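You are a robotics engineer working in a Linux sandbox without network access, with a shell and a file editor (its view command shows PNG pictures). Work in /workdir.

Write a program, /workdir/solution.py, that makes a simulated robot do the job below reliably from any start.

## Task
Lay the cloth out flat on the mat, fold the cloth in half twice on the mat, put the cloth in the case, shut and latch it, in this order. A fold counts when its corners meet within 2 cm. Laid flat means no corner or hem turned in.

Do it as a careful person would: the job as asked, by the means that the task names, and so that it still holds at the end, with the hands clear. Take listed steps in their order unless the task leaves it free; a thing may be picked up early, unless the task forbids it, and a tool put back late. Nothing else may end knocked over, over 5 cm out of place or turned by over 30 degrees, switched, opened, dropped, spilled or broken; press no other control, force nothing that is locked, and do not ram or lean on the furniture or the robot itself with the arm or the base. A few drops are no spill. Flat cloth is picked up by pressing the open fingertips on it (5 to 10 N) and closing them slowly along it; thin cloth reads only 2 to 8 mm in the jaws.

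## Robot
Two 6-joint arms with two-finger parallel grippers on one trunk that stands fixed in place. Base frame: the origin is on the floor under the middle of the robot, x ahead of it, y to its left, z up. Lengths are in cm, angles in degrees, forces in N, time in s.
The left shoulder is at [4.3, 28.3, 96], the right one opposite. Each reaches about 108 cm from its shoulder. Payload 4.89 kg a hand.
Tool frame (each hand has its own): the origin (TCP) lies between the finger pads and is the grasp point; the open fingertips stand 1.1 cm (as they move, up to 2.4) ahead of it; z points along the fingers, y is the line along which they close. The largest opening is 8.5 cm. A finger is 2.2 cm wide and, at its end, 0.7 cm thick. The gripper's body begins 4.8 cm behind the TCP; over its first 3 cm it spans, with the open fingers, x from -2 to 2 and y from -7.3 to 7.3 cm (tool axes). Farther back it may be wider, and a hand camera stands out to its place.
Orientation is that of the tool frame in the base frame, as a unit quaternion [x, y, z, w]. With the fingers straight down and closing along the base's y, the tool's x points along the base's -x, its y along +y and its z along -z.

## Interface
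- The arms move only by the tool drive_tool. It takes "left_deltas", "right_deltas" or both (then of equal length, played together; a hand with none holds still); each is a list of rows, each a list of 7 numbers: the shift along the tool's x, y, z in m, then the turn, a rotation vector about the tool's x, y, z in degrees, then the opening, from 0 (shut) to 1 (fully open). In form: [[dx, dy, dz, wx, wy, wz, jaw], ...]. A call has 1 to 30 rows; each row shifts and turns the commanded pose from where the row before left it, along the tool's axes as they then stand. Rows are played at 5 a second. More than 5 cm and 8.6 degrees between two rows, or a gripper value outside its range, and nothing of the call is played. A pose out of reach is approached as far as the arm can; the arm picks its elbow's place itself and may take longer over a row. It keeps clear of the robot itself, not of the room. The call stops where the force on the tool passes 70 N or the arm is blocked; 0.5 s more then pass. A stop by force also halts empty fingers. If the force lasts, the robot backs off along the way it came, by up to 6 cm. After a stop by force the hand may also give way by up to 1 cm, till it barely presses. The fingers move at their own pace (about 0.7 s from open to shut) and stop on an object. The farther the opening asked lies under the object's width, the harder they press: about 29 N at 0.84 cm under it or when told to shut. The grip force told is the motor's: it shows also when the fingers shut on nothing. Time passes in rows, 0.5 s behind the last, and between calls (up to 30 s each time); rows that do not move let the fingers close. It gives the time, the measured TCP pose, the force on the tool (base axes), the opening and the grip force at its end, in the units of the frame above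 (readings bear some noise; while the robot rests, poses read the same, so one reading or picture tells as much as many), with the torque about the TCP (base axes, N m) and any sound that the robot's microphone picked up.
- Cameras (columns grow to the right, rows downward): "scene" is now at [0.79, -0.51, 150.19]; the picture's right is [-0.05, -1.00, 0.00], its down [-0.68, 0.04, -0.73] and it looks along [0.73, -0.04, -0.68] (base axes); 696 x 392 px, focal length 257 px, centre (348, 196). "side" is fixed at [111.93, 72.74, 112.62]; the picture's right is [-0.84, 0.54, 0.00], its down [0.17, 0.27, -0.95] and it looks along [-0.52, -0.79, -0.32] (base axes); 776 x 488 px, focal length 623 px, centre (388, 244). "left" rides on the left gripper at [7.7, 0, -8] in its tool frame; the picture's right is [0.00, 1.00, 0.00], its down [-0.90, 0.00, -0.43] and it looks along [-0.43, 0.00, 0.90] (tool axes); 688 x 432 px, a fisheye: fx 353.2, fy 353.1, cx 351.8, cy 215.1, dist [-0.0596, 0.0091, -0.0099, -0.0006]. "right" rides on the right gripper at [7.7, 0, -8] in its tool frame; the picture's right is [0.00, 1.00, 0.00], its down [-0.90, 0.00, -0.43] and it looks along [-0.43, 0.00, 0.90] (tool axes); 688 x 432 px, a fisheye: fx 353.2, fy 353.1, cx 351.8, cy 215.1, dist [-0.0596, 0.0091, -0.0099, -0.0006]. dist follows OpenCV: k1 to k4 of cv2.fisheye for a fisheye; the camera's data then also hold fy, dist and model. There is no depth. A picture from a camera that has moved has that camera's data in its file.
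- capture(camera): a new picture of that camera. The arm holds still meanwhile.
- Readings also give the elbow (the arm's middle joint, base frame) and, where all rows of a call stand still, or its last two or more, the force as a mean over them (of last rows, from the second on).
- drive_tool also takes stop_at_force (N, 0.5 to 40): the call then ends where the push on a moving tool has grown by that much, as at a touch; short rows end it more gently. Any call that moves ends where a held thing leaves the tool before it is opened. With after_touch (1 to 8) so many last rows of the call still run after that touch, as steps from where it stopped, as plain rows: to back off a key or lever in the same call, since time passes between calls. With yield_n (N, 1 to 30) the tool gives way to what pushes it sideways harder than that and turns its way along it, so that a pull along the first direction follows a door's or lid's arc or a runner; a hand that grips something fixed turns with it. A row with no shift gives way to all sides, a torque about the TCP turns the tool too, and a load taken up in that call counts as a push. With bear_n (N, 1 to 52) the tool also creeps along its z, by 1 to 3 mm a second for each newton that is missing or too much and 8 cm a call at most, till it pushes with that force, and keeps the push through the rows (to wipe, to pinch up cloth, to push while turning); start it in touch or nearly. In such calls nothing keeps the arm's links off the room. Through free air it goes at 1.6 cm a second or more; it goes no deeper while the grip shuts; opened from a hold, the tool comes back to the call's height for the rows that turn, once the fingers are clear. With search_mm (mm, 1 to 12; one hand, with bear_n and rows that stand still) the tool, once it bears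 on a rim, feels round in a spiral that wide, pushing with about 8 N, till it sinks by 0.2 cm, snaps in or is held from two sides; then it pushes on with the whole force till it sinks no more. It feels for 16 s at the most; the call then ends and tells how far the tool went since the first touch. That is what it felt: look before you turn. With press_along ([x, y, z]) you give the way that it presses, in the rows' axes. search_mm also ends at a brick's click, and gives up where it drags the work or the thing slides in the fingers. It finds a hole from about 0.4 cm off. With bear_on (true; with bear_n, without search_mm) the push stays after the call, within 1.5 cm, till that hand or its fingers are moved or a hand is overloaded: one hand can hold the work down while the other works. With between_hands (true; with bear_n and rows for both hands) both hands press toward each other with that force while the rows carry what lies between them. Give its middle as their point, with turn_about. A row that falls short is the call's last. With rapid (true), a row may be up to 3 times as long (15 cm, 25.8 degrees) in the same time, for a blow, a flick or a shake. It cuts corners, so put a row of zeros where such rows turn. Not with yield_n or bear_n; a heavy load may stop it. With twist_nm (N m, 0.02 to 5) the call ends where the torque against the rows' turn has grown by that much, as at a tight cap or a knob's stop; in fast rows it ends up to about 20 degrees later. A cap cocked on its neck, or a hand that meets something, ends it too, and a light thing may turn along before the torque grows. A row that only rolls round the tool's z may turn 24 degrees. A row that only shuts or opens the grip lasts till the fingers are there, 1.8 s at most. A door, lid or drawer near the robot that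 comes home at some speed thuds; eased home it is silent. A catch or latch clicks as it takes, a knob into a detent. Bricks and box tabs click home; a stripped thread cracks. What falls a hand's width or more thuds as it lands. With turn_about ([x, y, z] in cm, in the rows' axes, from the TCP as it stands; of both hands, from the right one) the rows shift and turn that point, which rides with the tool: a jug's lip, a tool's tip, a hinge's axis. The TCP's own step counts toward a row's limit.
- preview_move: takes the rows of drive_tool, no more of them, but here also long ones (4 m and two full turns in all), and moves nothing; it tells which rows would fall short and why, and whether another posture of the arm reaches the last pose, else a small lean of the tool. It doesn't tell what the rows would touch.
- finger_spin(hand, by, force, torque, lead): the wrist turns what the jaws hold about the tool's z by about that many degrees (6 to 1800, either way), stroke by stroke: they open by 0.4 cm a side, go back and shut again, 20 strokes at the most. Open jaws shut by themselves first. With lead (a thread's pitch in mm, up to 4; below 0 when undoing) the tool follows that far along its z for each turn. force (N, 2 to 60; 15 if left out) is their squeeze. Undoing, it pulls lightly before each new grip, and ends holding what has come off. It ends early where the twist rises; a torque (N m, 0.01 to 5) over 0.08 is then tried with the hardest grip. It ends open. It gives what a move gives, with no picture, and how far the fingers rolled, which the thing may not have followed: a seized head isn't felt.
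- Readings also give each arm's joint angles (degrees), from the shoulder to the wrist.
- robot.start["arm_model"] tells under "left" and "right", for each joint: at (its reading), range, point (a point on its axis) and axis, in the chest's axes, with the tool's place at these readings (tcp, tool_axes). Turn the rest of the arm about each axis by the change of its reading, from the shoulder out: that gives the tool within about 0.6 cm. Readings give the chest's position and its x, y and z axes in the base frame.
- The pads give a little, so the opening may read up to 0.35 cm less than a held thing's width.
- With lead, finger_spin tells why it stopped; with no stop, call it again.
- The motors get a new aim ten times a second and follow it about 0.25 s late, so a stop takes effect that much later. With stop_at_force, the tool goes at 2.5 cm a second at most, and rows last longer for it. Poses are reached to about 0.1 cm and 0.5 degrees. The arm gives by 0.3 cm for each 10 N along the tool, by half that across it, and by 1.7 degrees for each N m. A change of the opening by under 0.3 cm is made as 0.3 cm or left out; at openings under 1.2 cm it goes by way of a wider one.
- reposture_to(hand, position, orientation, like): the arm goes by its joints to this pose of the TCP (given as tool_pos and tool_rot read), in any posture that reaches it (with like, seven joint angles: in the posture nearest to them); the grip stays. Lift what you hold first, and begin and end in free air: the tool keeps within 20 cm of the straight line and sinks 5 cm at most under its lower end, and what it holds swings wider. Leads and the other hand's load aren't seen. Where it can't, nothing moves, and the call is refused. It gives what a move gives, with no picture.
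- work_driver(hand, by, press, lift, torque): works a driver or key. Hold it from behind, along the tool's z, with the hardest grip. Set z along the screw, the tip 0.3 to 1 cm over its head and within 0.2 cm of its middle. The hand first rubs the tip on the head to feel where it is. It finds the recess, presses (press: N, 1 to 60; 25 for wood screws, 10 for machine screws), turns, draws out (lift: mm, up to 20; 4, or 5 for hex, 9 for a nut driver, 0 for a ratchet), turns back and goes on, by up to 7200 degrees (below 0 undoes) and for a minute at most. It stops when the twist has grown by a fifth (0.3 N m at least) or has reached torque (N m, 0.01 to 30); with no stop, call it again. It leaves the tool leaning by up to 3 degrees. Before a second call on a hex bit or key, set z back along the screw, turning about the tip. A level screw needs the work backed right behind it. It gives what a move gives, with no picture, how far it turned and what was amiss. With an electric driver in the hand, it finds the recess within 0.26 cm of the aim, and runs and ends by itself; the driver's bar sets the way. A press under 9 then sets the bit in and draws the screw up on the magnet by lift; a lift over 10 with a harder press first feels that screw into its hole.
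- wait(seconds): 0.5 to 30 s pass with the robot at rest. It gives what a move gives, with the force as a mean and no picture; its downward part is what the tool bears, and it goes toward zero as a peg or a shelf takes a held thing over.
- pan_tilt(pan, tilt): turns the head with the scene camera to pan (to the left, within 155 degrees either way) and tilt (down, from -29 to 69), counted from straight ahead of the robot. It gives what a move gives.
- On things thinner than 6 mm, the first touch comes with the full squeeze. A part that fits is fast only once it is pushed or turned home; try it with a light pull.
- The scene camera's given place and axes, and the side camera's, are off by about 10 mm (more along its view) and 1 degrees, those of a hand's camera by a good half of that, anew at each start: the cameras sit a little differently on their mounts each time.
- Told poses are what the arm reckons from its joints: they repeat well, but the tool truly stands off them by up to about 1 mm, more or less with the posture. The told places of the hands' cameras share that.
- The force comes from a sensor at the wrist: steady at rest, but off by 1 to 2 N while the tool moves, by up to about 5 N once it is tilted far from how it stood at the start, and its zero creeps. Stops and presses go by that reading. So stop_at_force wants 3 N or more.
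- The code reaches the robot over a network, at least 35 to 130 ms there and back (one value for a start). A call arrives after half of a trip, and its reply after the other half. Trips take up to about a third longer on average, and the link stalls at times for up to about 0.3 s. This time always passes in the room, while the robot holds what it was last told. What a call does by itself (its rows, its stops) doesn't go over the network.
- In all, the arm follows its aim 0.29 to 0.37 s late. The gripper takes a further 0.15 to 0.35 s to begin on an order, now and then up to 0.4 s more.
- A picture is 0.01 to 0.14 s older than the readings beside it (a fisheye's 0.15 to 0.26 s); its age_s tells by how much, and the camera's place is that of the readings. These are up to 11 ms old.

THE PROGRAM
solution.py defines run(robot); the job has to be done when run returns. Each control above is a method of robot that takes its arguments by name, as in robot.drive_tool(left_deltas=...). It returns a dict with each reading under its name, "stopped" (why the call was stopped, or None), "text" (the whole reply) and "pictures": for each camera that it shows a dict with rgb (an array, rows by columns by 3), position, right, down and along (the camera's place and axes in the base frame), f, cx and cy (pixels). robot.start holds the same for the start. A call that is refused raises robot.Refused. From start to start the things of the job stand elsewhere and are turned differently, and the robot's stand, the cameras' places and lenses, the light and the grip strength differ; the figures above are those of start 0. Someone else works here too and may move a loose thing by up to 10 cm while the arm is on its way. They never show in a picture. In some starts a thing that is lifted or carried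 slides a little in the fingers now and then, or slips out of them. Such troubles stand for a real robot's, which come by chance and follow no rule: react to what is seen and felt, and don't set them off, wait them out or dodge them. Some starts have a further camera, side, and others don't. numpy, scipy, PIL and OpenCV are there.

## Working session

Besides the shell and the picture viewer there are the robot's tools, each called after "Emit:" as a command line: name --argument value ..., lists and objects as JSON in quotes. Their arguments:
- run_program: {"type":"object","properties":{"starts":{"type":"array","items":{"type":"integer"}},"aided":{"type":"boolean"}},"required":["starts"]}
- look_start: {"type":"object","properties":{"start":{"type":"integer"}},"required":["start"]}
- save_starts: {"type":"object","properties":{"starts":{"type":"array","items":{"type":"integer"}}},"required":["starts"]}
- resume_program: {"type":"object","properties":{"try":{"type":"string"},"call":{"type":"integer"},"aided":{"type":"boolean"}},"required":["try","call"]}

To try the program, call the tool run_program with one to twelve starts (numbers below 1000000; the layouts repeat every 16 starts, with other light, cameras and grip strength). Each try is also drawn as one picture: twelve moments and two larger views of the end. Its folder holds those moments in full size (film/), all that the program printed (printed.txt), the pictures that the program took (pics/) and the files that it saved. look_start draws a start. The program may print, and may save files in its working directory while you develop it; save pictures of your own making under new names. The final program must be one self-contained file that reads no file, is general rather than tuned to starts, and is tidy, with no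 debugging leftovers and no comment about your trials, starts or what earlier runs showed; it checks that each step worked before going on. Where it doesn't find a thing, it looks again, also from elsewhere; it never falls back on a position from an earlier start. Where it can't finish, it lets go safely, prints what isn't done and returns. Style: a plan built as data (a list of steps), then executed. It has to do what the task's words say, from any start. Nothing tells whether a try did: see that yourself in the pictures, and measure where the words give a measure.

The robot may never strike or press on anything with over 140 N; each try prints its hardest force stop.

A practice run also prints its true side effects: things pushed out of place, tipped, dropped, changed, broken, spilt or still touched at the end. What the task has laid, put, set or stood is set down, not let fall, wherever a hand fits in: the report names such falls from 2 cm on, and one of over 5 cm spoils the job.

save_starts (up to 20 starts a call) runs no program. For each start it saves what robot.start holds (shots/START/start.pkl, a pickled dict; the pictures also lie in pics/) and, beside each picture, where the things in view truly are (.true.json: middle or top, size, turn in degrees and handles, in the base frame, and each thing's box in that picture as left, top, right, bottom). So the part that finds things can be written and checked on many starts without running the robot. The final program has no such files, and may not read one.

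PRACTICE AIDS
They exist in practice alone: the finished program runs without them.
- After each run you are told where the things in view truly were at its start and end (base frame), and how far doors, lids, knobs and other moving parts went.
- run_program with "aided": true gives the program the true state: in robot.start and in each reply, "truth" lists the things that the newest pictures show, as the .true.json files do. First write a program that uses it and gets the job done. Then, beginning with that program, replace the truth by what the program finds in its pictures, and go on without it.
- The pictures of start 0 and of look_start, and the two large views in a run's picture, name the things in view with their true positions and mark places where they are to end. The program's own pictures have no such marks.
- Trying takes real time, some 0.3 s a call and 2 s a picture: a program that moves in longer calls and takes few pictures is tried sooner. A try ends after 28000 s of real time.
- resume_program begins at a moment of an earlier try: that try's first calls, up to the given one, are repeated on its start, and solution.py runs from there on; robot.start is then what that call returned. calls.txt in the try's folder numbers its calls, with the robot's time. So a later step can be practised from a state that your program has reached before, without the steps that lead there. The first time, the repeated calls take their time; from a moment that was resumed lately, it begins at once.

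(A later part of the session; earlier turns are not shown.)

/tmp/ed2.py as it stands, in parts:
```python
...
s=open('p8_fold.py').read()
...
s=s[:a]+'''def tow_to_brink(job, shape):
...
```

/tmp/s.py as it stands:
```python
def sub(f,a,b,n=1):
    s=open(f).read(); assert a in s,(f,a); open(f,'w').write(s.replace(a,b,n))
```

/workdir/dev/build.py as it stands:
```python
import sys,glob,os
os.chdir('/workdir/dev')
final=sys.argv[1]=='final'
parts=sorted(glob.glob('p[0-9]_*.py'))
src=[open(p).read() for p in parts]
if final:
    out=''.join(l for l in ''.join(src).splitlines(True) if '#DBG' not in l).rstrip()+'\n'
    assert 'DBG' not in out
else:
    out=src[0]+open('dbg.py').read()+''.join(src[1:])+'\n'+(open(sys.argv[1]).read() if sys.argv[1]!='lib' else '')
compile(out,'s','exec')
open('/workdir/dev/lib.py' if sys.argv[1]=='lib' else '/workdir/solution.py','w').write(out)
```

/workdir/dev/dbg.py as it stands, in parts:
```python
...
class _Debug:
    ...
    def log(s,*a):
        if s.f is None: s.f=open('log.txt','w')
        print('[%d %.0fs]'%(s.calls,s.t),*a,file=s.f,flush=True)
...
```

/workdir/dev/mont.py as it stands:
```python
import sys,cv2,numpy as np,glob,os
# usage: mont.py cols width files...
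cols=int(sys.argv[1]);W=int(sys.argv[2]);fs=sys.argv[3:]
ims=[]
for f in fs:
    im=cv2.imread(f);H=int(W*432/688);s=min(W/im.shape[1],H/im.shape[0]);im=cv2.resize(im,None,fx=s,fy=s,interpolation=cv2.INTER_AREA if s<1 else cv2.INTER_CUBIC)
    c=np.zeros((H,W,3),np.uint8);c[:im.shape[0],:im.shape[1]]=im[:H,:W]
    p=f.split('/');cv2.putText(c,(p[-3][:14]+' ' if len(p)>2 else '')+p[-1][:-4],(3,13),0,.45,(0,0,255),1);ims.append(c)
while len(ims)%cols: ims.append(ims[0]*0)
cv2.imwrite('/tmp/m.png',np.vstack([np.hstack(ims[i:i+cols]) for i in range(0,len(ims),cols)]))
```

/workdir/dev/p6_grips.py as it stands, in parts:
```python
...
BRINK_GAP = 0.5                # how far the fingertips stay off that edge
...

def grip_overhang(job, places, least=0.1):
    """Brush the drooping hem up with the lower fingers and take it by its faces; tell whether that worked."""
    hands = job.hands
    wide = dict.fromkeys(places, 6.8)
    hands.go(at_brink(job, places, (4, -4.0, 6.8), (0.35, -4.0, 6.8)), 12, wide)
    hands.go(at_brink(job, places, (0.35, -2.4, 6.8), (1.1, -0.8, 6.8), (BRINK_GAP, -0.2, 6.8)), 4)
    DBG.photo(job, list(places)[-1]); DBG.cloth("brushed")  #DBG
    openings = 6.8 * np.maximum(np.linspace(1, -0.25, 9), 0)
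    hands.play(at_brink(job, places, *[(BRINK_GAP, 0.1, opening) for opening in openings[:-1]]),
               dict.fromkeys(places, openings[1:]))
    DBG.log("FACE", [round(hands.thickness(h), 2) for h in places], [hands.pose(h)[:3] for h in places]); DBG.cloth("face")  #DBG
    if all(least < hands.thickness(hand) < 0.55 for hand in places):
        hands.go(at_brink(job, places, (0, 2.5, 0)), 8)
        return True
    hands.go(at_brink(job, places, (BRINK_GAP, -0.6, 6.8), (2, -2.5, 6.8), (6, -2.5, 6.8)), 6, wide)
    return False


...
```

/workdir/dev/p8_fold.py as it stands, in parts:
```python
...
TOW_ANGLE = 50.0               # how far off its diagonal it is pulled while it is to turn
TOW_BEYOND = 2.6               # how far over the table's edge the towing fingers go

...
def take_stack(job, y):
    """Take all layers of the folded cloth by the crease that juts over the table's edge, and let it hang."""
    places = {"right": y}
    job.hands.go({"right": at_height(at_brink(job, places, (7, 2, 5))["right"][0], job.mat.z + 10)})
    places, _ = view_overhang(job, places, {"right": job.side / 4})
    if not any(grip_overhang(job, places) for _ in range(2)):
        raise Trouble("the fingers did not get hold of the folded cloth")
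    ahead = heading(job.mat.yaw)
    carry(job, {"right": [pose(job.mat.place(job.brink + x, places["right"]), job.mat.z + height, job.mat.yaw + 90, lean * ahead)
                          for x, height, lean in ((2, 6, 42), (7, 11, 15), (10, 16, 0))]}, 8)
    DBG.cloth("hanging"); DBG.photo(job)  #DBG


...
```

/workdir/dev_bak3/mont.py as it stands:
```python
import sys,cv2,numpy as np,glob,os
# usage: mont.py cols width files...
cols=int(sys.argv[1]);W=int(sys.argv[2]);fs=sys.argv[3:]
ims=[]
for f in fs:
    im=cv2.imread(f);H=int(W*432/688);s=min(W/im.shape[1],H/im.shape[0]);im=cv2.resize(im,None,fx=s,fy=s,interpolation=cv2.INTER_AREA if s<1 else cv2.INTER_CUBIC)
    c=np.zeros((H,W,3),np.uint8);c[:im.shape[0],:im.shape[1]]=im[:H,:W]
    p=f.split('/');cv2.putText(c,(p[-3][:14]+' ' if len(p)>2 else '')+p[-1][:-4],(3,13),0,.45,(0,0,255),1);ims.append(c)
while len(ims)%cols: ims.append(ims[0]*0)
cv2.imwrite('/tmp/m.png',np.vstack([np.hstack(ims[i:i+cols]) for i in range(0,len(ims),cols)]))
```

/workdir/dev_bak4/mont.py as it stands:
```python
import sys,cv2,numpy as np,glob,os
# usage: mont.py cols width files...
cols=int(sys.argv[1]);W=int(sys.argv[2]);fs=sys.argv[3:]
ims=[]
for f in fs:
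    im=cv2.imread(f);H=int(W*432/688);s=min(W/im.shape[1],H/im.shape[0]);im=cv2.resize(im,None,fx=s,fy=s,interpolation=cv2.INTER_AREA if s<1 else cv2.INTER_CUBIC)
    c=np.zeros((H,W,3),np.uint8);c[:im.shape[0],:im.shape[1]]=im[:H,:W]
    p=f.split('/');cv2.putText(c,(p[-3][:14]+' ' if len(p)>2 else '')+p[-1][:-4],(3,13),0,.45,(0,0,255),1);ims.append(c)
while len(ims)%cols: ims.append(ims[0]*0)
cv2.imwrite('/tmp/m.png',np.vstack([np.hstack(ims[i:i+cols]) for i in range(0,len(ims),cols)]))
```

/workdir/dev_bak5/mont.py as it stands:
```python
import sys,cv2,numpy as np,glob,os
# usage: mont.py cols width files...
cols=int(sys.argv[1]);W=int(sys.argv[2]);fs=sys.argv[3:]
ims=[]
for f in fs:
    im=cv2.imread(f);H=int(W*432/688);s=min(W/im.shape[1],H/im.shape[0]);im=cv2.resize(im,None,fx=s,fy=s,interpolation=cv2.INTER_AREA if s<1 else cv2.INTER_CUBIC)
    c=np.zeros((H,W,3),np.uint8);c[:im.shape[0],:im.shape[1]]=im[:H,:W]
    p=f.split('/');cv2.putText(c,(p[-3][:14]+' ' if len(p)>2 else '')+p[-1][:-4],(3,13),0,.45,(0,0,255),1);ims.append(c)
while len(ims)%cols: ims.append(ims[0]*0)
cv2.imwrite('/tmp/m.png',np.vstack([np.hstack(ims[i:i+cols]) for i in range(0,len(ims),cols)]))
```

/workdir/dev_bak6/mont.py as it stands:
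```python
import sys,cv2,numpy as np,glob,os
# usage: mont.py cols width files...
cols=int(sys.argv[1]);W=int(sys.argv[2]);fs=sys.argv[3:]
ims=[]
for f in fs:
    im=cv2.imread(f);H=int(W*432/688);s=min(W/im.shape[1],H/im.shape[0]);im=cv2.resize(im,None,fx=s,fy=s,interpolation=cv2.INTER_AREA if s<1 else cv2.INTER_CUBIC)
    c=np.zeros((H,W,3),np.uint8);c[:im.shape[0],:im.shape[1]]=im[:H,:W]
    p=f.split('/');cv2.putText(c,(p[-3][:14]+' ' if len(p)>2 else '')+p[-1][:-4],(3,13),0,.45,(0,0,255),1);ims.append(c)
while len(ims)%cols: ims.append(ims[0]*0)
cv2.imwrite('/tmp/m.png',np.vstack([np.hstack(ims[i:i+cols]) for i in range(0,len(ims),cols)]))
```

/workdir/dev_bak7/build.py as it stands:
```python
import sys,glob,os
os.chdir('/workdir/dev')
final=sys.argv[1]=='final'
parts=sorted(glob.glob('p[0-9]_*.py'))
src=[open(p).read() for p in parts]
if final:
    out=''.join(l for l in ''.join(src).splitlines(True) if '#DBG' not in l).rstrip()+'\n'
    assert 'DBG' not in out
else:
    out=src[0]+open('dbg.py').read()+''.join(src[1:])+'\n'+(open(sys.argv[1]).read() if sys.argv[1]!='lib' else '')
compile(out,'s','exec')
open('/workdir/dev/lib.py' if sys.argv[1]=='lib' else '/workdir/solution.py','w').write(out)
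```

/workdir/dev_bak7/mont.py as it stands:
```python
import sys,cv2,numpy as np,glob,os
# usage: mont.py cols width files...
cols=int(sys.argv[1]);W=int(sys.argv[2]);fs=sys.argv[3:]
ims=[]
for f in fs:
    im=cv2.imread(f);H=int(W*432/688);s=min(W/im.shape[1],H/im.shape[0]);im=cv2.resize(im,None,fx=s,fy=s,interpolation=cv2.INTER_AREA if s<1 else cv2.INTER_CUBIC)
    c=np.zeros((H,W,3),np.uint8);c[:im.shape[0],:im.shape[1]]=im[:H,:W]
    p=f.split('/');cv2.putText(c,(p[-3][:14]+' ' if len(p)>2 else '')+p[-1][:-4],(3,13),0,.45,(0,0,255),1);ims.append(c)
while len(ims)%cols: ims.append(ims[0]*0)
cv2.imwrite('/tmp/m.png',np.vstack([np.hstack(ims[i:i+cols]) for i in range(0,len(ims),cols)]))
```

```bash
cd /workdir; grep -v "  view\|saved" runs/100_start53/log.txt | tail -75 | cut -c1-230
```

```text
[197 385s]   drive  l [ 57.4  21.   86.3 -99.3  63.  -17.8] w3.00 F[-0.4 -0.1  0.3] | r [ 57.6  11.4  86.  100.   62.7  19. ] w3.00 F[-4.2 -0.9  3.1]  
[198 386s]   drive  l [ 57.5  20.9  78.2 -99.   63.4 -18.2] w5.00 F[0.3 0.2 0.9] | r [ 57.5  11.5  78.2 100.1  63.2  19. ] w5.00 F[-3.  -1.3  3.1]  
[201 386s] TRUE cloth at brink [[61.1, 9.4, 73.0], [61.4, 9.4, 73.0], [88.8, 9.2, 74.3], [88.0, 9.2, 74.4]] top 75.3 d01,12,23,30,02,13=[ 0.3 27.4  0.8 26.9 27.7 26.6] open 0.51
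[201 386s] places [21.33 11.58] [21.84 11.58] [2.7 2.1] brink [63.13 -0.17]
[202 390s]   drive  l [ 64.9  21.4  72.9 -99.   63.4 -18.2] w6.80 F[ 0.2 -0.1  0.1] | r [64.9 11.6 72.9 99.2 63.4 17.8] w6.80 F[-3.4 -2.4  3.6]  
[203 392s]   drive  l [ 64.7  21.5  76.7 -98.9  63.5 -17.4] w6.80 F[-0.3 -0.2 -0.6] | r [64.7 11.6 76.7 99.6 63.3 18.4] w6.80 F[-2.9 -1.6  2.7]  
[204 392s] TRUE cloth brushed [[61.0, 9.4, 74.8], [61.3, 9.5, 74.6], [88.8, 9.2, 74.3], [88.0, 9.2, 74.4]] top 75.1 d01,12,23,30,02,13=[ 0.4 27.5  0.8 27.  27.8 26.7] open 0.52
[205 394s]   drive  l [ 62.6  21.7  74.4 -98.9  63.8 -17.3] w0.20 F[-0.8  0.2 -0.3] | r [62.6 11.5 74.6 99.3 63.8 18.2] w0.24 F[-1.5 -1.7  6.8]  
[205 394s] FACE [0.2, 0.24] [array([62.57, 21.67, 74.37]), array([62.62, 11.48, 74.56])]
[205 394s] TRUE cloth face [[60.8, 9.7, 75.3], [61.1, 9.6, 75.1], [88.7, 9.1, 74.3], [87.9, 9.1, 74.4]] top 75.4 d01,12,23,30,02,13=[ 0.4 27.6  0.8 27.1 27.9 26.8] open 0.52
[206 396s]   drive  l [ 63.   21.7  76.6 -98.8  63.3 -17.3] w0.20 F[ 0.7 -0.5 -0.1] | r [63.1 11.4 76.4 99.3 63.  17.9] w0.20 F[-3.9 -1.4  2.9]  
[207 400s]   drive  l [ 73.5   1.1 102.8 -90.    0.1 -14.6] w0.20 F[ 0.   0.1 -0.2] | r [ 73.7  -9.2 102.7  90.5  -0.1  14.3] w0.20 F[-0.6  0.   0.5]  
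[208 402s]   drive  l [ 66.7   1.1 102.1 -87.9 -14.6 -14.4] w0.20 F[ 0.5 -0.4 -0.3] | r [ 66.7  -9.3 102.2  88.4 -14.9  14.1] w0.20 F[ 0.4  0.9 -1.4]  
[209 402s] TRUE cloth hanging [[67.2, -11.0, 103.9], [67.1, -11.1, 103.8], [68.5, -11.2, 76.3], [68.8, -11.6, 76.8]] top 104.0 d01,12,23,30,02,13=[ 0.2 27.5  0.7 27.2 27.6 27.1] open 0.05
[209 402s] hand z 102.13840576133579
[210 407s]   drive  l [ 96.6   1.3  79.1 -89.8  16.8 -14. ] w0.20 F[-0.8 -0.4  0.2] | r [96.8 -9.1 79.1 90.2  9.8 14.4] w0.20 F[-0.8  0.   0.7]  
[211 409s]   drive  l [ 83.6   1.1  83.7 -90.4   7.8 -14.4] w0.20 F[ 0.6  0.3 -0.2] | r [83.6 -9.1 83.6 91.1  7.8 14.4] w0.20 F[-0.9  0.1  0. ]  
[214 409s] TRUE cloth half laid [[83.4, -10.9, 85.4], [83.4, -11.0, 85.2], [73.1, -11.1, 74.4], [73.6, -11.0, 74.3]] top 85.5 d01,12,23,30,02,13=[ 0.2 14.9  0.5 14.8 15.1 14.7] open 0.30
[214 409s] ends [ 73.35   2.53  73.35 -11.17] [array([83.65,  1.1 , 83.63]), array([83.66, -9.13, 83.63])]
[215 414s]   drive  l [ 75.9   0.6  75.7 -96.9  48.8 -16.6] w0.20 F[ 0.  -0.1  0.2] | r [75.9 -9.8 75.6 97.  48.9 16.3] w0.20 F[-3.  -1.6  2.1]  
[215 414s] TRUE cloth over [[74.5, -11.5, 76.8], [74.7, -11.6, 76.5], [73.1, -11.1, 74.3], [73.6, -11.0, 74.3]] top 77.0 d01,12,23,30,02,13=[0.4 2.8 0.5 2.7 2.9 2.5] open 0.27
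[215 414s] hands [array([75.86,  0.58, 75.73]), array([75.93, -9.75, 75.59])]
[216 415s]   drive  l [ 75.9   0.6  75.7 -96.9  48.8 -16.6] w1.60 F[0.1 0.  0.3] | r [75.9 -9.8 75.6 97.1 48.9 16.3] w1.60 F[-3.  -1.4  2.3]  
[217 418s]   drive  l [ 70.9   0.6  80.7 -96.9  48.8 -16.6] w1.60 F[-0.1 -0.1 -0.3] | r [70.9 -9.7 80.7 97.  48.8 16.3] w1.60 F[-2.2 -1.3  1.8]  
[218 418s] TRUE cloth laid [[74.2, -11.6, 74.6], [74.0, -11.7, 74.5], [73.0, -11.1, 74.4], [73.6, -11.0, 74.3]] top 75.3 d01,12,23,30,02,13=[0.2 1.2 0.6 0.9 1.3 0.8] open 0.28
[219 423s]   drive  l [ 75.3   8.4 110.2   0.2  -0.3  -0.2] w8.52 F[-0.5 -0.2 -0.3] | r [ 75.3 -17.6 110.1  -0.1  -0.   -0.1] w8.52 F[-0.7  0.6  0.3]  
[222 423s] TRUE cloth look [[74.2, -11.6, 74.6], [74.0, -11.7, 74.5], [73.0, -11.1, 74.4], [73.6, -11.0, 74.3]] top 75.3 d01,12,23,30,02,13=[0.2 1.2 0.6 0.9 1.3 0.8] open 0.28
[222 423s] area 202
[222 423s] folded? [0.4  0.38 0.19 0.38] gaps [0.28 0.22 0.3  0.72] out 0.33 area 0.267
[222 423s] SPREAD 1.72 d01,12,23,30,02,13=[0.2 1.2 0.6 0.9 1.3 0.8] open 0.28
[222 423s] STEP put the cloth in the case
[223 428s]   drive  l [ 50.   47.  109.2   0.1   0.1   0.1] w8.52 F[ 0.  -0.1  0.4] | r [ 75.4 -17.6 110.1  -0.    0.1   0. ] w8.52 F[-0.8  0.3  0.1]  
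[224 430s]   drive  l [ 50.   47.  109.2   0.1  -0.    0.2] w8.52 F[-0.1  0.2 -0.3] | r [ 73.4 -32.5 118.2 -25.2   3.8  -1.5] w8.52 F[0.3 0.7 0.2]  
[227 434s]   drive  l [ 50.   47.  109.2   0.1  -0.    0.2] w8.52 F[ 0.2  0.  -0.1] | r [ 73.2 -55.3 118.2  20.2   3.6   1.5] w8.52 F[0.2 1.3 1. ]  
[229 434s] case Case(centre=array([ 81.43, -45.26]), yaw=np.float64(90.04801878852605), z=np.float64(74.05008499821506), lid=112.0) 0.89 TRUE {'name': 'case', 'top': [81.2, -44.9, 74.4], 'size': [18.0, 18.0], 'yaw': -180.0, 'centr
[230 441s]   drive  l [ 50.   47.  109.2   0.1  -0.    0.2] w8.52 F[ 0.6 -0.5 -0.3] | r [86.3  1.4 83.4 45.1  3.4  2.4] w7.00 F[-0.1  0.5  0.6]  
[233 444s]   drive  l [ 50.   47.  109.2   0.1  -0.    0.2] w8.52 F[ 0.3 -0.4 -0.2] | r [86.2  1.3 74.1 45.2  1.3  1.3] w6.20 F[0.3 0.5 0.7]  
[234 446s]   drive {'bear_n': 10, 'bear_on': True} l [ 50.   47.  109.3   0.1  -0.    0.2] w8.52 F[ 0.4 -0.5 -0.3] | r [86.2  1.3 73.6 45.2  1.2  1.3] w6.28 F[-1.8 -0.6  7.6]  
[234 446s]   landed [(np.float64(0.13), [-0.14, 0.08, 0.01])]
[235 454s]   drive {'bear_n': 10, 'bear_on': True} l [ 50.   47.  109.3   0.1  -0.    0.2] w8.52 F[ 0.  -0.2 -0.3] | r [86.3  1.6 74.2 45.   1.4  1.4] w0.64 F[-2.8  0.8  9.7]  
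[236 456s]   drive  l [ 50.   47.  109.2   0.1  -0.    0.2] w8.52 F[ 0.  -0.5 -0.7] | r [86.3  1.4 75.1 45.   1.3  1.3] w0.20 F[-0.4  0.3 -0.1]  
[236 456s] GRIP [('right', 0, 6.2, array([86.3,  1.4]), 0.2, True)]
[237 463s]   drive  l [ 50.   47.  109.2   0.1  -0.    0.2] w8.52 F[-0.1 -0.4 -0.5] | r [ 62.1  21.4  74.8 137.3   0.1   0.1] w0.20 F[ 0.5 -0.8 -0.3]  
[238 464s]   drive  l [ 50.   47.  109.2   0.1  -0.    0.2] w8.52 F[ 0.1 -0.5 -0.4] | r [ 60.4  23.1  74.8 136.6   0.    0.1] w0.20 F[0.7 0.3 0.1]  
[239 467s]   drive  l [ 50.   47.  109.2   0.1  -0.    0.2] w8.52 F[-0.  -0.5 -0.5] | r [ 60.4  23.1  74.8 136.6   0.    0.1] w6.00 F[0.8 0.3 0.2]  
[240 468s]   drive  l [ 50.   47.  109.2   0.1  -0.    0.2] w8.52 F[ 0.  -0.4 -0.5] | r [ 60.4  23.1  83.8 136.6   0.    0.1] w6.00 F[0.  0.1 0. ]  
[240 468s] TRUE cloth towed [[73.6, 12.6, 74.6], [73.8, 12.5, 74.5], [73.8, 11.4, 74.3], [74.0, 11.8, 74.3]] top 75.5 d01,12,23,30,02,13=[0.2 1.1 0.4 0.9 1.3 0.8] open 0.25
[242 473s]   drive  l [ 50.   47.  109.2   0.1  -0.    0.2] w8.52 F[-0.2 -0.5 -0.3] | r [57.5 17.4 84.2 89.9 64.9  0.1] w6.00 F[-2.3 -0.9  3.3]  
[243 474s]   drive  l [ 50.   47.  109.2   0.1  -0.    0.2] w8.52 F[-0.1 -0.5 -0.3] | r [57.5 17.4 78.2 90.3 65.3  0.4] w5.00 F[-2.1 -1.6  3.9]  
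[245 474s] TRUE cloth at brink [[73.6, 12.6, 74.6], [73.8, 12.5, 74.5], [73.8, 11.4, 74.3], [74.0, 11.8, 74.3]] top 75.5 d01,12,23,30,02,13=[0.2 1.1 0.4 0.9 1.3 0.8] open 0.25
[245 474s] places [17.58] [17.98] [2.7] brink [63.13 -0.17]
[246 478s]   drive  l [ 50.   47.  109.2   0.1  -0.    0.2] w8.52 F[ 0.  -0.6 -0.3] | r [64.9 17.8 72.8 90.3 64.6  0.3] w6.80 F[-3.4 -1.7  3.8]  
[247 480s]   drive  l [ 50.   47.  109.2   0.1  -0.    0.2] w8.52 F[-0.1 -0.7 -0.2] | r [64.7 17.8 76.7 90.7 65.2  0. ] w6.80 F[-3.3 -1.2  3.4]  
[248 480s] TRUE cloth brushed [[73.6, 12.6, 74.6], [73.8, 12.4, 74.5], [73.8, 11.4, 74.3], [74.0, 11.8, 74.3]] top 76.1 d01,12,23,30,02,13=[0.3 1.  0.4 0.9 1.3 0.7] open 0.25
[249 482s]   drive  l [ 50.   47.  109.3   0.1  -0.    0.2] w8.52 F[ 0.  -0.6 -0.4] | r [62.5 17.8 74.5 89.9 65.7  0.7] w0.24 F[-0.8 -2.   8.9]  
[249 482s] FACE [0.24] [array([62.52, 17.84, 74.51])]
[249 482s] TRUE cloth face [[72.0, 11.7, 74.6], [72.4, 11.6, 74.5], [72.9, 10.9, 74.4], [73.8, 11.6, 74.3]] top 75.9 d01,12,23,30,02,13=[0.4 0.9 1.1 1.8 1.2 1.4] open 0.25
[250 483s]   drive  l [ 50.   47.  109.2   0.1  -0.    0.2] w8.52 F[ 0.1 -0.6 -0.5] | r [63.1 17.8 76.4 90.6 64.2  0.3] w0.24 F[-2.5 -1.7  2.9]  
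[251 487s]   drive  l [ 50.   47.  109.2   0.1  -0.    0.2] w8.52 F[-0.2 -0.5 -0.5] | r [73.  17.8 90.2 90.1  3.2  2.5] w0.24 F[-0.7  0.9  0.8]  
[251 487s] TRUE cloth hanging [[73.7, 13.2, 79.7], [73.2, 12.9, 79.3], [72.4, 14.9, 77.8], [70.8, 14.0, 76.9]] top 93.1 d01,12,23,30,02,13=[0.7 2.6 2.  4.1 2.9 3.6] open 0.08
[253 494s]   drive  l [ 50.   47.  109.2   0.1  -0.    0.2] w8.52 F[0.3 0.  0.1] | r [ 93.2 -44.4  97.  -87.5   4.   -0.2] w0.24 F[-0.1  0.6  0.2]  
[254 495s]   drive  l [ 50.   47.  109.2   0.1  -0.    0.2] w8.52 F[ 0.8 -0.1  0. ] | r [ 93.4 -45.2  97.  -90.1   4.1   0.2] w0.24 F[-1.   0.9  0.6]  
[256 495s] in place? 0.9 201
[257 500s]   drive  l [ 50.   47.  109.2   0.1  -0.    0.2] w8.52 F[ 0.3 -0.7 -0.1] | r [ 84.4 -45.3  82.9 -90.   14.9  -0.1] w0.24 F[-0.4 -0.4  1.1]  
[258 500s] TRUE cloth over the wall [[87.7, -39.0, 74.5], [87.8, -39.4, 74.6], [93.9, -44.5, 79.0], [95.2, -42.5, 76.3]] top 85.9 d01,12,23,30,02,13=[0.4 9.1 3.6 8.5 9.4 8.2] open 0.19
[259 503s]   drive  l [ 50.   47.  109.3   0.1  -0.    0.2] w8.52 F[ 0.6 -0.6 -0.1] | r [ 77.9 -45.2  76.1 -89.8  14.5  -0.1] w0.28 F[-1.  -0.3  7.8]  
[260 503s] TRUE cloth set down [[85.6, -38.4, 74.5], [85.4, -38.1, 74.9], [88.9, -45.8, 75.1], [90.2, -43.0, 76.9]] top 79.0 d01,12,23,30,02,13=[0.5 8.5 3.6 6.9 8.1 7.1] open 0.24
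[261 504s]   drive  l [ 50.   47.  109.2   0.1  -0.    0.2] w8.52 F[ 0.3 -0.6  0.3] | r [ 77.3 -45.2  75.6 -90.3   8.4  -0.1] w1.60 F[-0.6 -0.4  0.5]  
[262 507s]   drive  l [ 50.   47.  109.2   0.1  -0.    0.2] w8.52 F[ 0.3 -0.5  0.2] | r [ 76.4 -45.3  83.4 -89.8   0.2   0. ] w1.60 F[-0.3  0.   0.3]  
[264 510s]   drive  l [ 50.   47.  109.3   0.1  -0.    0.2] w8.52 F[ 0.5 -0.2  0.3] | r [ 81.4 -43.8 104.2 -89.8  -0.2  -0. ] w8.52 F[0.  0.6 0.8]  
[267 514s]   drive  l [ 50.   47.  109.2   0.1  -0.    0.2] w8.52 F[ 0.5  0.2 -0.1] | r [ 79.9 -45.3 104.2   0.3   0.1   0. ] w8.52 F[ 0.6 -0.3  0.2]  
[269 514s] TRUE cloth stowed [[85.6, -38.4, 74.5], [85.4, -38.1, 74.9], [89.0, -45.8, 75.4], [90.2, -43.1, 76.6]] top 77.0 d01,12,23,30,02,13=[0.5 8.5 3.2 6.9 8.2 7.1] open 0.29
[269 514s] folded? [ 4.1  -0.78  2.05  0.55] gaps [1.44 3.16 1.34 0.06] out 1.35 area 0.298
[269 514s] TROUBLE the cloth has come unfolded in the case
[270 518s]   drive  l [ 50.   47.  109.2   0.1  -0.    0.2] w8.52 F[ 0.6 -0.3  0.2] | r [ 50.  -47.  109.1  -0.3   0.3   0.1] w8.52 F[ 0.3 -0.3  1. ]  
```

```bash
cd /workdir; ls runs/100_start53/*.jpg | tail -12; python3 dev/mont.py 4 490 $(ls runs/100_start53/*.jpg | tail -12)
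```

```text
runs/100_start53/d016_photo.jpg
runs/100_start53/d017_hemboth.jpg
runs/100_start53/d018_photo.jpg
runs/100_start53/d019_look.jpg
runs/100_start53/d020_photo.jpg
runs/100_start53/d021_brink.jpg
runs/100_start53/d022_photo.jpg
runs/100_start53/d023_photo.jpg
runs/100_start53/d024_photo.jpg
runs/100_start53/d025_photo.jpg
runs/100_start53/d026_photo.jpg
runs/100_start53/d027_stowed.jpg
```

View /tmp/m.png

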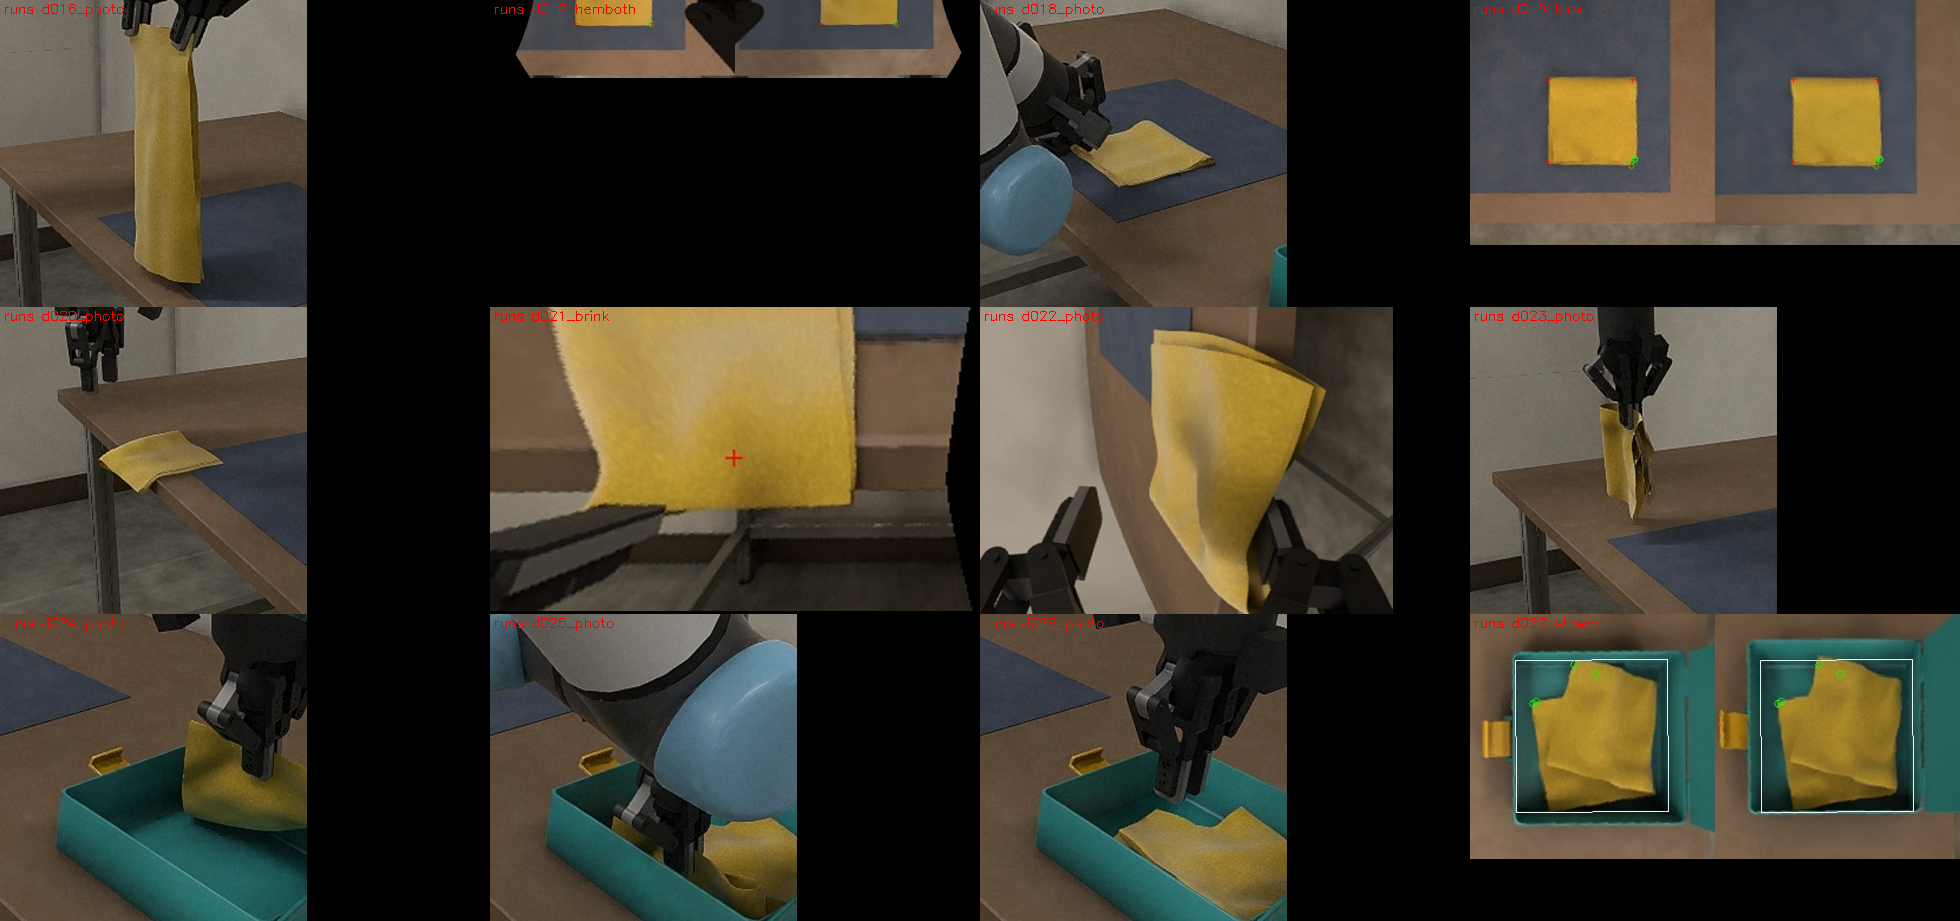

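```bash
cd /workdir; cat /tmp/an12.py; cat > /tmp/an16.py <<'EOF'
import sys,re,glob,ast,numpy as np
for n in sys.argv[1].split(','):
  for d in sorted(glob.glob(f'runs/{n}_start*')):
    try: L=open(d+'/log.txt').read().split('\n')
    except: continue
    on=False
    for l in L:
        if 'STEP' in l: on='put the cloth in' in l; st={}
        if not on: continue
        m=re.search(r'TRUE cloth (.*?) (\[\[.*?\]\]) top ([\d.]+)',l)
        if m: st[m.group(1)]=(np.array(ast.literal_eval(m.group(2))),float(m.group(3)))
        if ' places ' in l: st['pl']=l.split('places')[1].split('brink')[0]
        if 'FACE' in l: st['F']=prev.split('| r')[1][:70]
        if 'drive' in l: prev=l
        if m and m.group(1)=='stowed' and 'face' in st:
            g=lambda c:max(np.linalg.norm(a-b) for a in c for b in c)
            print(d[5:],st['pl'],'top',st['at brink'][1],st['brushed'][1],'dx',np.round(st['face'][0][:,0]-st['at brink'][0][:,0],1),'hz',st['hanging'][0][:,2],'gap %.1f>%.1f'%(g(st['at brink'][0]),g(st['stowed'][0])),st['F'])
EOF
python3 /tmp/an16.py 090,091,092,093,094,095,096,097,100 | cut -c1-250
```

```text
import re,sys,glob,numpy as np
from ast import literal_eval as L
np.set_printoptions(precision=1,suppress=True,floatmode='fixed',sign=' ')
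for run in sys.argv[1].split(','):
  for d in sorted(glob.glob('runs/'+run+'_*')):
    H=None; on=False
    for l in open(d+'/log.txt'):
        if 'STEP' in l: on='fold the cloth again' in l
        m=re.search(r'TRUE cloth (.*?) (\[\[.*?\]\])',l)
        if m:
            K=np.array(L(m[2])); t=m[1]
            if t=='pinched':
                left=np.argsort(-K[:,1])[:2]; right=np.argsort(-K[:,1])[2:]
                H=left[np.argsort(K[left,0])]; F=right[np.argsort(K[right,0])]
            if on and t=='at brink': K0=K
            if on and t=='brushed': K1=K
            if on and t=='face':
                print(run,d[-2:],'oh',oh,'Fx-brink %.1f'%(K0[F,0].mean()-br),'H0',K0[H].mean(0)[[0,2]]-(br,74),'H1',K1[H].mean(0)[[0,2]]-(br,74),'H2',K[H].mean(0)[[0,2]]-(br,74),'dF %.1f %.1f'%(K1[F,0].mean()-K0[F,0].mean(),K[F,0].mean()-K0[F,0].mean()),'held %.1f'%np.linalg.norm((K[H].mean(0)-hp)[[0,2]]),end='')
            if on and t=='half laid': print(' half-held %.1f'%0,end='') if 0 else None
            if on and t=='laid': print(' u %.1f'%(K[F,0].mean()-K[H,0].mean()))
        if on:
            m=re.search(r'places (\[.*?\]) (\[.*?\]) (\[.*?\]) brink \[ *(\S+)',l)
            if m: oh=m[3]; br=float(m[4])
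            m=re.search(r'FACE .*array\((\[.*?\])\)\]',l)
            if m: hp=np.array(L(m[1]))
095_start53  [22.33] [23.02] [1.89]  top 76.3 76.2 dx [0.5 0.5 0.8 0.7] hz [76.3 76.  77.1 77. ] gap 1.6>2.0  [62.5 22.9 74.3 90.6 64.9  0.2] w0.20 F[-2.9 -1.5  4.3]  
096_start48  [14.97] [15.47] [3.3]  top 75.3 75.3 dx [0.1 0.4 0.4 0.6] hz [78.  78.3 79.3 78.7] gap 1.0>1.8  [57.5 15.5 74.2 89.8 64.9 -0.4] w0.25 F[-2.3  0.7 -2.6]  
096_start53  [12.54] [12.65] [4.1]  top 75.8 77.0 dx [1.3 1.4 0.8 1.3] hz [79.2 79.7 76.1 79.5] gap 2.4>5.1  [62.6 12.5 74.4 90.1 65.3  0.7] w0.40 F[-2.8 -2.6  6.5]  
096_start55  [27.88] [27.98] [3.8]  top 75.6 75.5 dx [1.5 1.6 1.4 1.5] hz [79.4 79.1 78.8 78.9] gap 1.3>1.5  [57.7  8.  74.3 89.4 65.  -0.3] w0.24 F[ 0.1 -6.6  2.6]  
096_start56  [21.68] [22.17] [2.6]  top 76.2 76.1 dx [0.8 1.1 1.2 0.8] hz [77.6 78.1 77.9 77.6] gap 0.6>1.4  [57.4 17.3 74.4 89.6 65.1 -0.3] w0.20 F[1.4 0.8 2.2]  
096_start59  [25.94] [26.14] [2.8]  top 76.2 76.8 dx [1.  1.1 1.1 1.5] hz [77.6 77.6 78.6 78.6] gap 1.5>1.3  [57.6 16.2 74.4 90.1 65.3 -0. ] w0.29 F[1.5 1.  3.3]  
096_start60  [12.19] [12.3] [3.11]  top 75.9 75.8 dx [0.8 0.4 0.7 0.9] hz [78.6 79.2 79.1 78.6] gap 0.7>0.9  [57.6 22.2 74.4 90.5 65.2  0.8] w0.24 F[-1.9  2.9  5.1]  
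096_start61  [15.98] [16.19] [4.6]  top 75.8 77.0 dx [0.  0.2 0.6 1.8] hz [79.5 80.  79.9 78.9] gap 1.7>2.2  [57.5 16.1 74.3 89.8 65.4  0.1] w0.34 F[ 1.1 -4.3  3.8]  
096_start63  [26.59] [25.99] [2.51]  top 75.9 75.8 dx [1.  1.1 0.8 0.9] hz [76.6 77.1 78.2 80.1] gap 3.2>3.1  [57.5 15.9 74.2 90.7 65.   0.7] w0.37 F[-0.8  0.1  6. ]  
097_start65  [15.6] [16.09] [1.19]  top 77.4 77.5 dx [-1.  -0.1 -0.1 -0.2] hz [79.  77.  77.4 79.7] gap 1.9>3.5  [57.6 15.8 74.4 90.2 65.1  0.5] w0.25 F[3.1 2.5 4.3]  
097_start68  [15.53] [15.43] [1.8]  top 76.1 76.2 dx [-0.2 -0.4 -0.4 -0.2] hz [78.5 79.4 79.1 78.3] gap 1.0>1.8  [57.7 15.3 74.6 89.9 66.2  0.1] w0.25 F[2.1 3.  7.4]  
097_start78  [15.67] [15.87] [1.11]  top 76.9 76.5 dx [-0.1  0.  -0.2 -0.2] hz [74.3 74.4 78.3 78.3] gap 1.5>12.3  [57.5 15.8 74.3 90.3 65.1  0.8] w0.23 F[ 3.  -3.2  2.6]  
097_start79  [24.45] [25.35] [1.7]  top 75.6 75.6 dx [-0.5 -0.4 -0.4 -0.4] hz [78.5 78.  77.9 78.9] gap 0.7>2.0  [57.5 15.2 74.5 90.3 65.8  0.3] w0.23 F[ 0.8 -0.4  6.2]  
100_start53  [17.58] [17.98] [2.7]  top 75.5 76.1 dx [-1.6 -1.4 -0.9 -0.2] hz [79.7 79.3 77.8 76.9] gap 1.3>8.5  [62.5 17.8 74.5 89.9 65.7  0.7] w0.24 F[-0.8 -2.   8.9]  
```

```bash
cd /workdir/dev; cat e53.py; cat > /tmp/ed.py <<'EOF'
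exec(open('/tmp/s.py').read())
sub('p6_grips.py','''def grip_overhang(job, places, least=0.1):''','''def grip_overhang(job, places, least=0.1, height=0.1):''')
sub('p6_grips.py','''(1.1, -0.8, 6.8), (BRINK_GAP, -0.2, 6.8)), 4)''','''(1.1, -0.8, 6.8), (BRINK_GAP, height - 0.3, 6.8)), 4)''')
sub('p6_grips.py','''*[(BRINK_GAP, 0.1, opening) for''','''*[(BRINK_GAP, height, opening) for''')
sub('p8_fold.py','''any(grip_overhang(job, places) for _ in range(2))''','''any(grip_overhang(job, places, height=0.9) for _ in range(2))''')
sub('p8_fold.py','''TOW_BEYOND = 2.6 ''','''TOW_BEYOND = 2.9 ''')
EOF
python3 /tmp/ed.py; python3 build.py e53.py; rm -f /tmp/lock*
```

```text
def run(robot):
    DBG.most=1
    job=DBG.load(DBG.wrap(robot), '/workdir/runs/083_start53/state_6_222.pkl')
    DBG.stop_at=7; execute(job,6)
```

Emit:
resume_program --try "083_start53" --call 222 --aided true

```text
start 53: the program ran to its end; ended at 539 s after 61 calls; force stops 0; side effects: none; picture: runs/101_start53/film.png
truly, at the start (base frame, cm): cloth middle [83.2, 34.0, 75.6], its own corners [[90.8, 39.0, 74.1], [88.7, 31.2, 74.1], [74.1, 25.0, 74.1], [86.0, 38.8, 79.0]], 30% lying open; mat top [86.0, 0.0, 74.2], turned -90.0 degrees; case top [76.9, -27.3, 74.5], turned 7.0 degrees; case lid middle [75.2, -14.4, 88.9], turned to 112.0 degrees (shut 0.0, open 112.0); case middle [77.0, -27.8, 77.0], turned 7.0 degrees; case latch middle [78.4, -38.6, 78.4], turned to 75.0 degrees (shut 0.0, open 75.0)
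truly, at the end (base frame, cm): cloth middle [80.8, -45.7, 75.1], its own corners [[87.3, -39.1, 74.5], [90.2, -49.5, 76.5], [84.2, -37.5, 74.5], [84.8, -38.3, 74.5]], 27% lying open; mat top [86.0, 0.0, 74.2], turned -90.0 degrees; case top [81.2, -44.9, 74.4], turned -180.0 degrees; case lid middle [81.2, -58.1, 88.7], turned to 112.0 degrees (shut 0.0, open 112.0)
truly, parts that move: case lid turns from 0 (shut) to 112 (open) degrees: 112 at the start, 112 to 112 on the way, 112 at the end; case latch turns from 0 (shut) to 75 (open) degrees: 75 at the start, 75 to 75 on the way, 75 at the end
Setback in 'put the cloth in the case': the cloth has come unfolded in the case.
```

```bash
cd /workdir; grep -v "  view\|saved" runs/101_start53/log.txt | tail -42 | cut -c1-230; python3 /tmp/an16.py 101; python3 dev/mont.py 4 490 $(ls runs/101_start53/*.jpg | tail -8)
```

```text
[244 466s]   drive  l [ 50.   47.  109.   -0.2   0.    0. ] w8.52 F[-0.2 -0.2 -0.6] | r [86.2  5.3 75.2 44.6  4.2  4.3] w0.20 F[-0.4  0.  -0.2]  
[244 466s] GRIP [('right', 0, 6.2, array([86.1,  5.2]), 0.2, True)]
[245 473s]   drive  l [ 50.   47.  109.   -0.2   0.    0. ] w8.52 F[ 0.2  0.1 -0.6] | r [ 61.7  25.4  74.7 136.9   0.2  -0.1] w0.16 F[ 0.5 -0.8  0.7]  
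[246 474s]   drive  l [ 50.   47.  109.   -0.2   0.    0. ] w8.52 F[ 0.3  0.  -0.3] | r [ 60.   27.2  74.7 136.4   0.1  -0. ] w0.16 F[ 0.8 -0.6  0.7]  
[247 477s]   drive  l [ 50.   47.  109.   -0.2   0.    0. ] w8.52 F[ 0.3  0.1 -0.2] | r [ 60.   27.2  74.7 136.4   0.1  -0. ] w6.00 F[ 0.6 -0.4  0.6]  
[248 479s]   drive  l [ 50.   47.  109.   -0.2   0.    0. ] w8.52 F[ 0.3  0.2 -0.1] | r [ 60.   27.1  83.7 136.4   0.1  -0. ] w6.00 F[-0.1 -0.2  0. ]  
[248 479s] TRUE cloth towed [[71.7, 13.8, 74.3], [72.7, 15.0, 74.4], [71.5, 14.6, 74.6], [71.4, 14.7, 74.5]] top 76.0 d01,12,23,30,02,13=[1.6 1.3 0.2 1.  0.9 1.3] open 0.25
[250 483s]   drive  l [ 50.   47.  109.   -0.2   0.    0. ] w8.52 F[ 0.9 -0.2 -0.3] | r [57.5 21.4 84.2 90.  64.8  0.3] w6.00 F[-2.9 -1.7  3.3]  
[251 485s]   drive  l [ 50.   47.  109.   -0.2   0.    0. ] w8.52 F[ 0.9 -0.4 -0.3] | r [57.4 21.5 78.2 90.3 65.2 -0. ] w5.00 F[-2.5 -1.9  3.8]  
[253 485s] TRUE cloth at brink [[71.7, 13.8, 74.3], [72.7, 15.0, 74.4], [71.5, 14.6, 74.6], [71.4, 14.7, 74.5]] top 76.0 d01,12,23,30,02,13=[1.6 1.3 0.2 1.  0.9 1.3] open 0.25
[253 485s] places [21.64] [21.85] [4.6] brink [63.13 -0.17]
[254 488s]   drive  l [ 50.   47.  109.   -0.2   0.    0. ] w8.52 F[ 1.  -0.3 -0.3] | r [64.9 21.7 72.9 90.6 65.1  0.8] w6.80 F[-3.3 -1.2  3.4]  
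[255 490s]   drive  l [ 50.   47.  109.   -0.2   0.    0. ] w8.52 F[ 1.2 -0.3 -0.2] | r [64.7 21.7 77.5 90.  64.7  0.1] w6.80 F[-3.1 -1.5  3.1]  
[256 490s] TRUE cloth brushed [[71.7, 13.8, 74.3], [72.7, 15.0, 74.4], [71.6, 14.6, 74.6], [71.5, 14.7, 74.5]] top 77.3 d01,12,23,30,02,13=[1.6 1.2 0.2 0.9 0.9 1.2] open 0.25
[257 493s]   drive  l [ 50.   47.  109.   -0.2   0.    0. ] w8.52 F[ 1.  -0.3 -0.2] | r [62.6 21.7 75.1 90.4 65.   0.7] w1.00 F[-2.4 -1.2  4. ]  
[257 493s] FACE [1.0] [array([62.57, 21.67, 75.1 ])]
[257 493s] TRUE cloth face [[71.6, 13.8, 74.3], [72.6, 15.0, 74.4], [71.1, 14.3, 74.5], [71.5, 14.7, 74.5]] top 76.5 d01,12,23,30,02,13=[1.6 1.7 0.6 0.9 0.7 1.1] open 0.25
[258 496s]   drive  l [ 50.   47.  109.   -0.2   0.    0. ] w8.52 F[ 1.2 -0.2 -0.3] | r [59.2 21.6 74.3 90.2 65.  -0.1] w6.88 F[-2.3 -2.3  3.2]  
[259 497s]   drive  l [ 50.   47.  109.   -0.2   0.    0. ] w8.52 F[ 0.8 -0.2 -0.2] | r [64.8 21.7 72.9 90.6 65.1  0.4] w6.88 F[-3.2 -1.2  3.4]  
[260 500s]   drive  l [ 50.   47.  109.   -0.2   0.    0. ] w8.52 F[ 1.  -0.3 -0.4] | r [64.7 21.7 77.5 90.  64.8  0.3] w6.88 F[-2.5 -1.5  2.9]  
[261 500s] TRUE cloth brushed [[70.9, 13.7, 74.3], [72.0, 15.0, 74.4], [70.2, 14.2, 74.5], [70.6, 14.6, 74.5]] top 77.3 d01,12,23,30,02,13=[1.7 2.  0.6 1.  0.9 1.5] open 0.24
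[262 502s]   drive  l [ 50.   47.  109.   -0.2   0.    0. ] w8.52 F[ 0.9 -0.3 -0.2] | r [62.5 21.7 75.  90.5 65.3  0.2] w0.32 F[-2.3 -2.2  4.2]  
[262 502s] FACE [0.32] [array([62.52, 21.66, 75.02])]
[262 502s] TRUE cloth face [[70.9, 13.7, 74.3], [72.0, 15.0, 74.4], [70.1, 14.2, 74.5], [70.5, 14.7, 74.5]] top 76.2 d01,12,23,30,02,13=[1.7 2.1 0.6 1.1 1.  1.5] open 0.23
[263 503s]   drive  l [ 50.   47.  109.   -0.2   0.    0. ] w8.52 F[ 0.9 -0.3 -0.3] | r [63.1 21.6 76.7 90.  64.7  0.3] w0.32 F[-2.6 -1.9  2.8]  
[264 507s]   drive  l [ 50.   47.  109.   -0.2   0.    0. ] w8.52 F[1.4 0.2 0.2] | r [72.9 21.7 90.  90.4  7.4  6.8] w0.32 F[-0.5  0.1 -0.1]  
[264 507s] TRUE cloth hanging [[73.4, 16.0, 79.4], [73.7, 24.4, 74.6], [74.7, 15.6, 81.4], [74.5, 16.4, 80.9]] top 91.9 d01,12,23,30,02,13=[ 9.7 11.2  1.   1.9  2.4 10.2] open 0.11
[266 514s]   drive  l [ 50.   47.  109.   -0.2   0.    0. ] w8.52 F[0.8 0.1 0.4] | r [ 93.4 -44.2  97.1 -87.3   4.    0. ] w0.32 F[-0.3  0.2  0.8]  
[267 514s]   drive  l [ 50.   47.  109.   -0.2   0.    0. ] w8.52 F[0.6 0.4 0.2] | r [ 93.6 -45.1  97.1 -90.    4.   -0.2] w0.32 F[ 0.1 -0.8  0.4]  
[269 514s] in place? 0.86 177
[270 520s]   drive  l [ 50.   47.  109.   -0.2   0.    0. ] w8.52 F[ 0.9 -0.2  0.2] | r [ 84.3 -45.2  83.  -89.9  14.8   0.3] w0.32 F[-0.5 -0.9  1.2]  
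[271 520s] TRUE cloth over the wall [[91.3, -37.5, 80.0], [92.9, -47.6, 74.1], [85.7, -37.8, 75.3], [89.3, -37.9, 78.3]] top 84.9 d01,12,23,30,02,13=[11.8 12.2  4.7  2.7  7.3 11.2] open 0.20
[272 522s]   drive  l [ 50.   47.  109.   -0.2   0.    0. ] w8.52 F[0.8 0.  0.4] | r [ 77.9 -45.2  75.9 -90.2  14.3  -0.2] w0.32 F[0.5 0.2 5. ]  
[273 522s] TRUE cloth set down [[87.5, -39.1, 74.5], [90.2, -49.9, 77.2], [84.2, -37.5, 74.5], [85.0, -38.3, 74.5]] top 78.0 d01,12,23,30,02,13=[11.5 14.   1.1  2.6  3.7 13. ] open 0.24
[274 524s]   drive  l [ 50.   47.  109.   -0.2   0.    0. ] w8.52 F[ 0.8 -0.1  0.3] | r [ 77.2 -45.2  75.8 -90.2   8.6  -0.2] w1.64 F[0.4 0.3 0.8]  
[275 527s]   drive  l [ 50.   47.  109.   -0.2   0.    0. ] w8.52 F[ 0.8 -0.1  0.3] | r [ 76.4 -45.2  83.5 -90.2   0.2   0.1] w1.64 F[ 0.6 -0.2 -0.2]  
[277 530s]   drive  l [ 50.   47.  109.   -0.2   0.    0.1] w8.52 F[ 0.6 -0.3  0.2] | r [ 81.4 -43.7 104.1 -90.2  -0.3   0.2] w8.52 F[-0.6 -0.3  0. ]  
[280 534s]   drive  l [ 50.   47.  109.   -0.2   0.    0. ] w8.52 F[ 0.6 -0.2  0.3] | r [ 79.9 -45.2 104.2  -0.   -0.1  -0.1] w8.52 F[ 0.9 -0.5  0.4]  
[282 534s] TRUE cloth stowed [[87.3, -39.1, 74.5], [90.2, -49.5, 76.5], [84.2, -37.5, 74.5], [84.8, -38.3, 74.5]] top 78.9 d01,12,23,30,02,13=[11.  13.6  1.   2.6  3.5 12.6] open 0.27
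[282 534s] folded? [ 0.6   0.57 -0.52  2.66] gaps [2.22 0.03 2.78 1.04] out 1.66 area 0.273
[282 534s] TROUBLE the cloth has come unfolded in the case
[283 538s]   drive  l [ 50.   47.  109.   -0.2   0.    0. ] w8.52 F[ 0.6 -0.1  0. ] | r [ 50.1 -47.1 109.1   0.3   0.3   0. ] w8.52 F[ 1.   0.4 -0.3]  
101_start53  [21.64] [21.85] [4.6]  top 76.0 77.3 dx [-0.8 -0.7 -1.4 -0.9] hz [79.4 74.6 81.4 80.9] gap 1.6>13.6  [62.5 21.7 75.  90.5 65.3  0.2] w0.32 F[-2.3 -2.2  4.2]  
```

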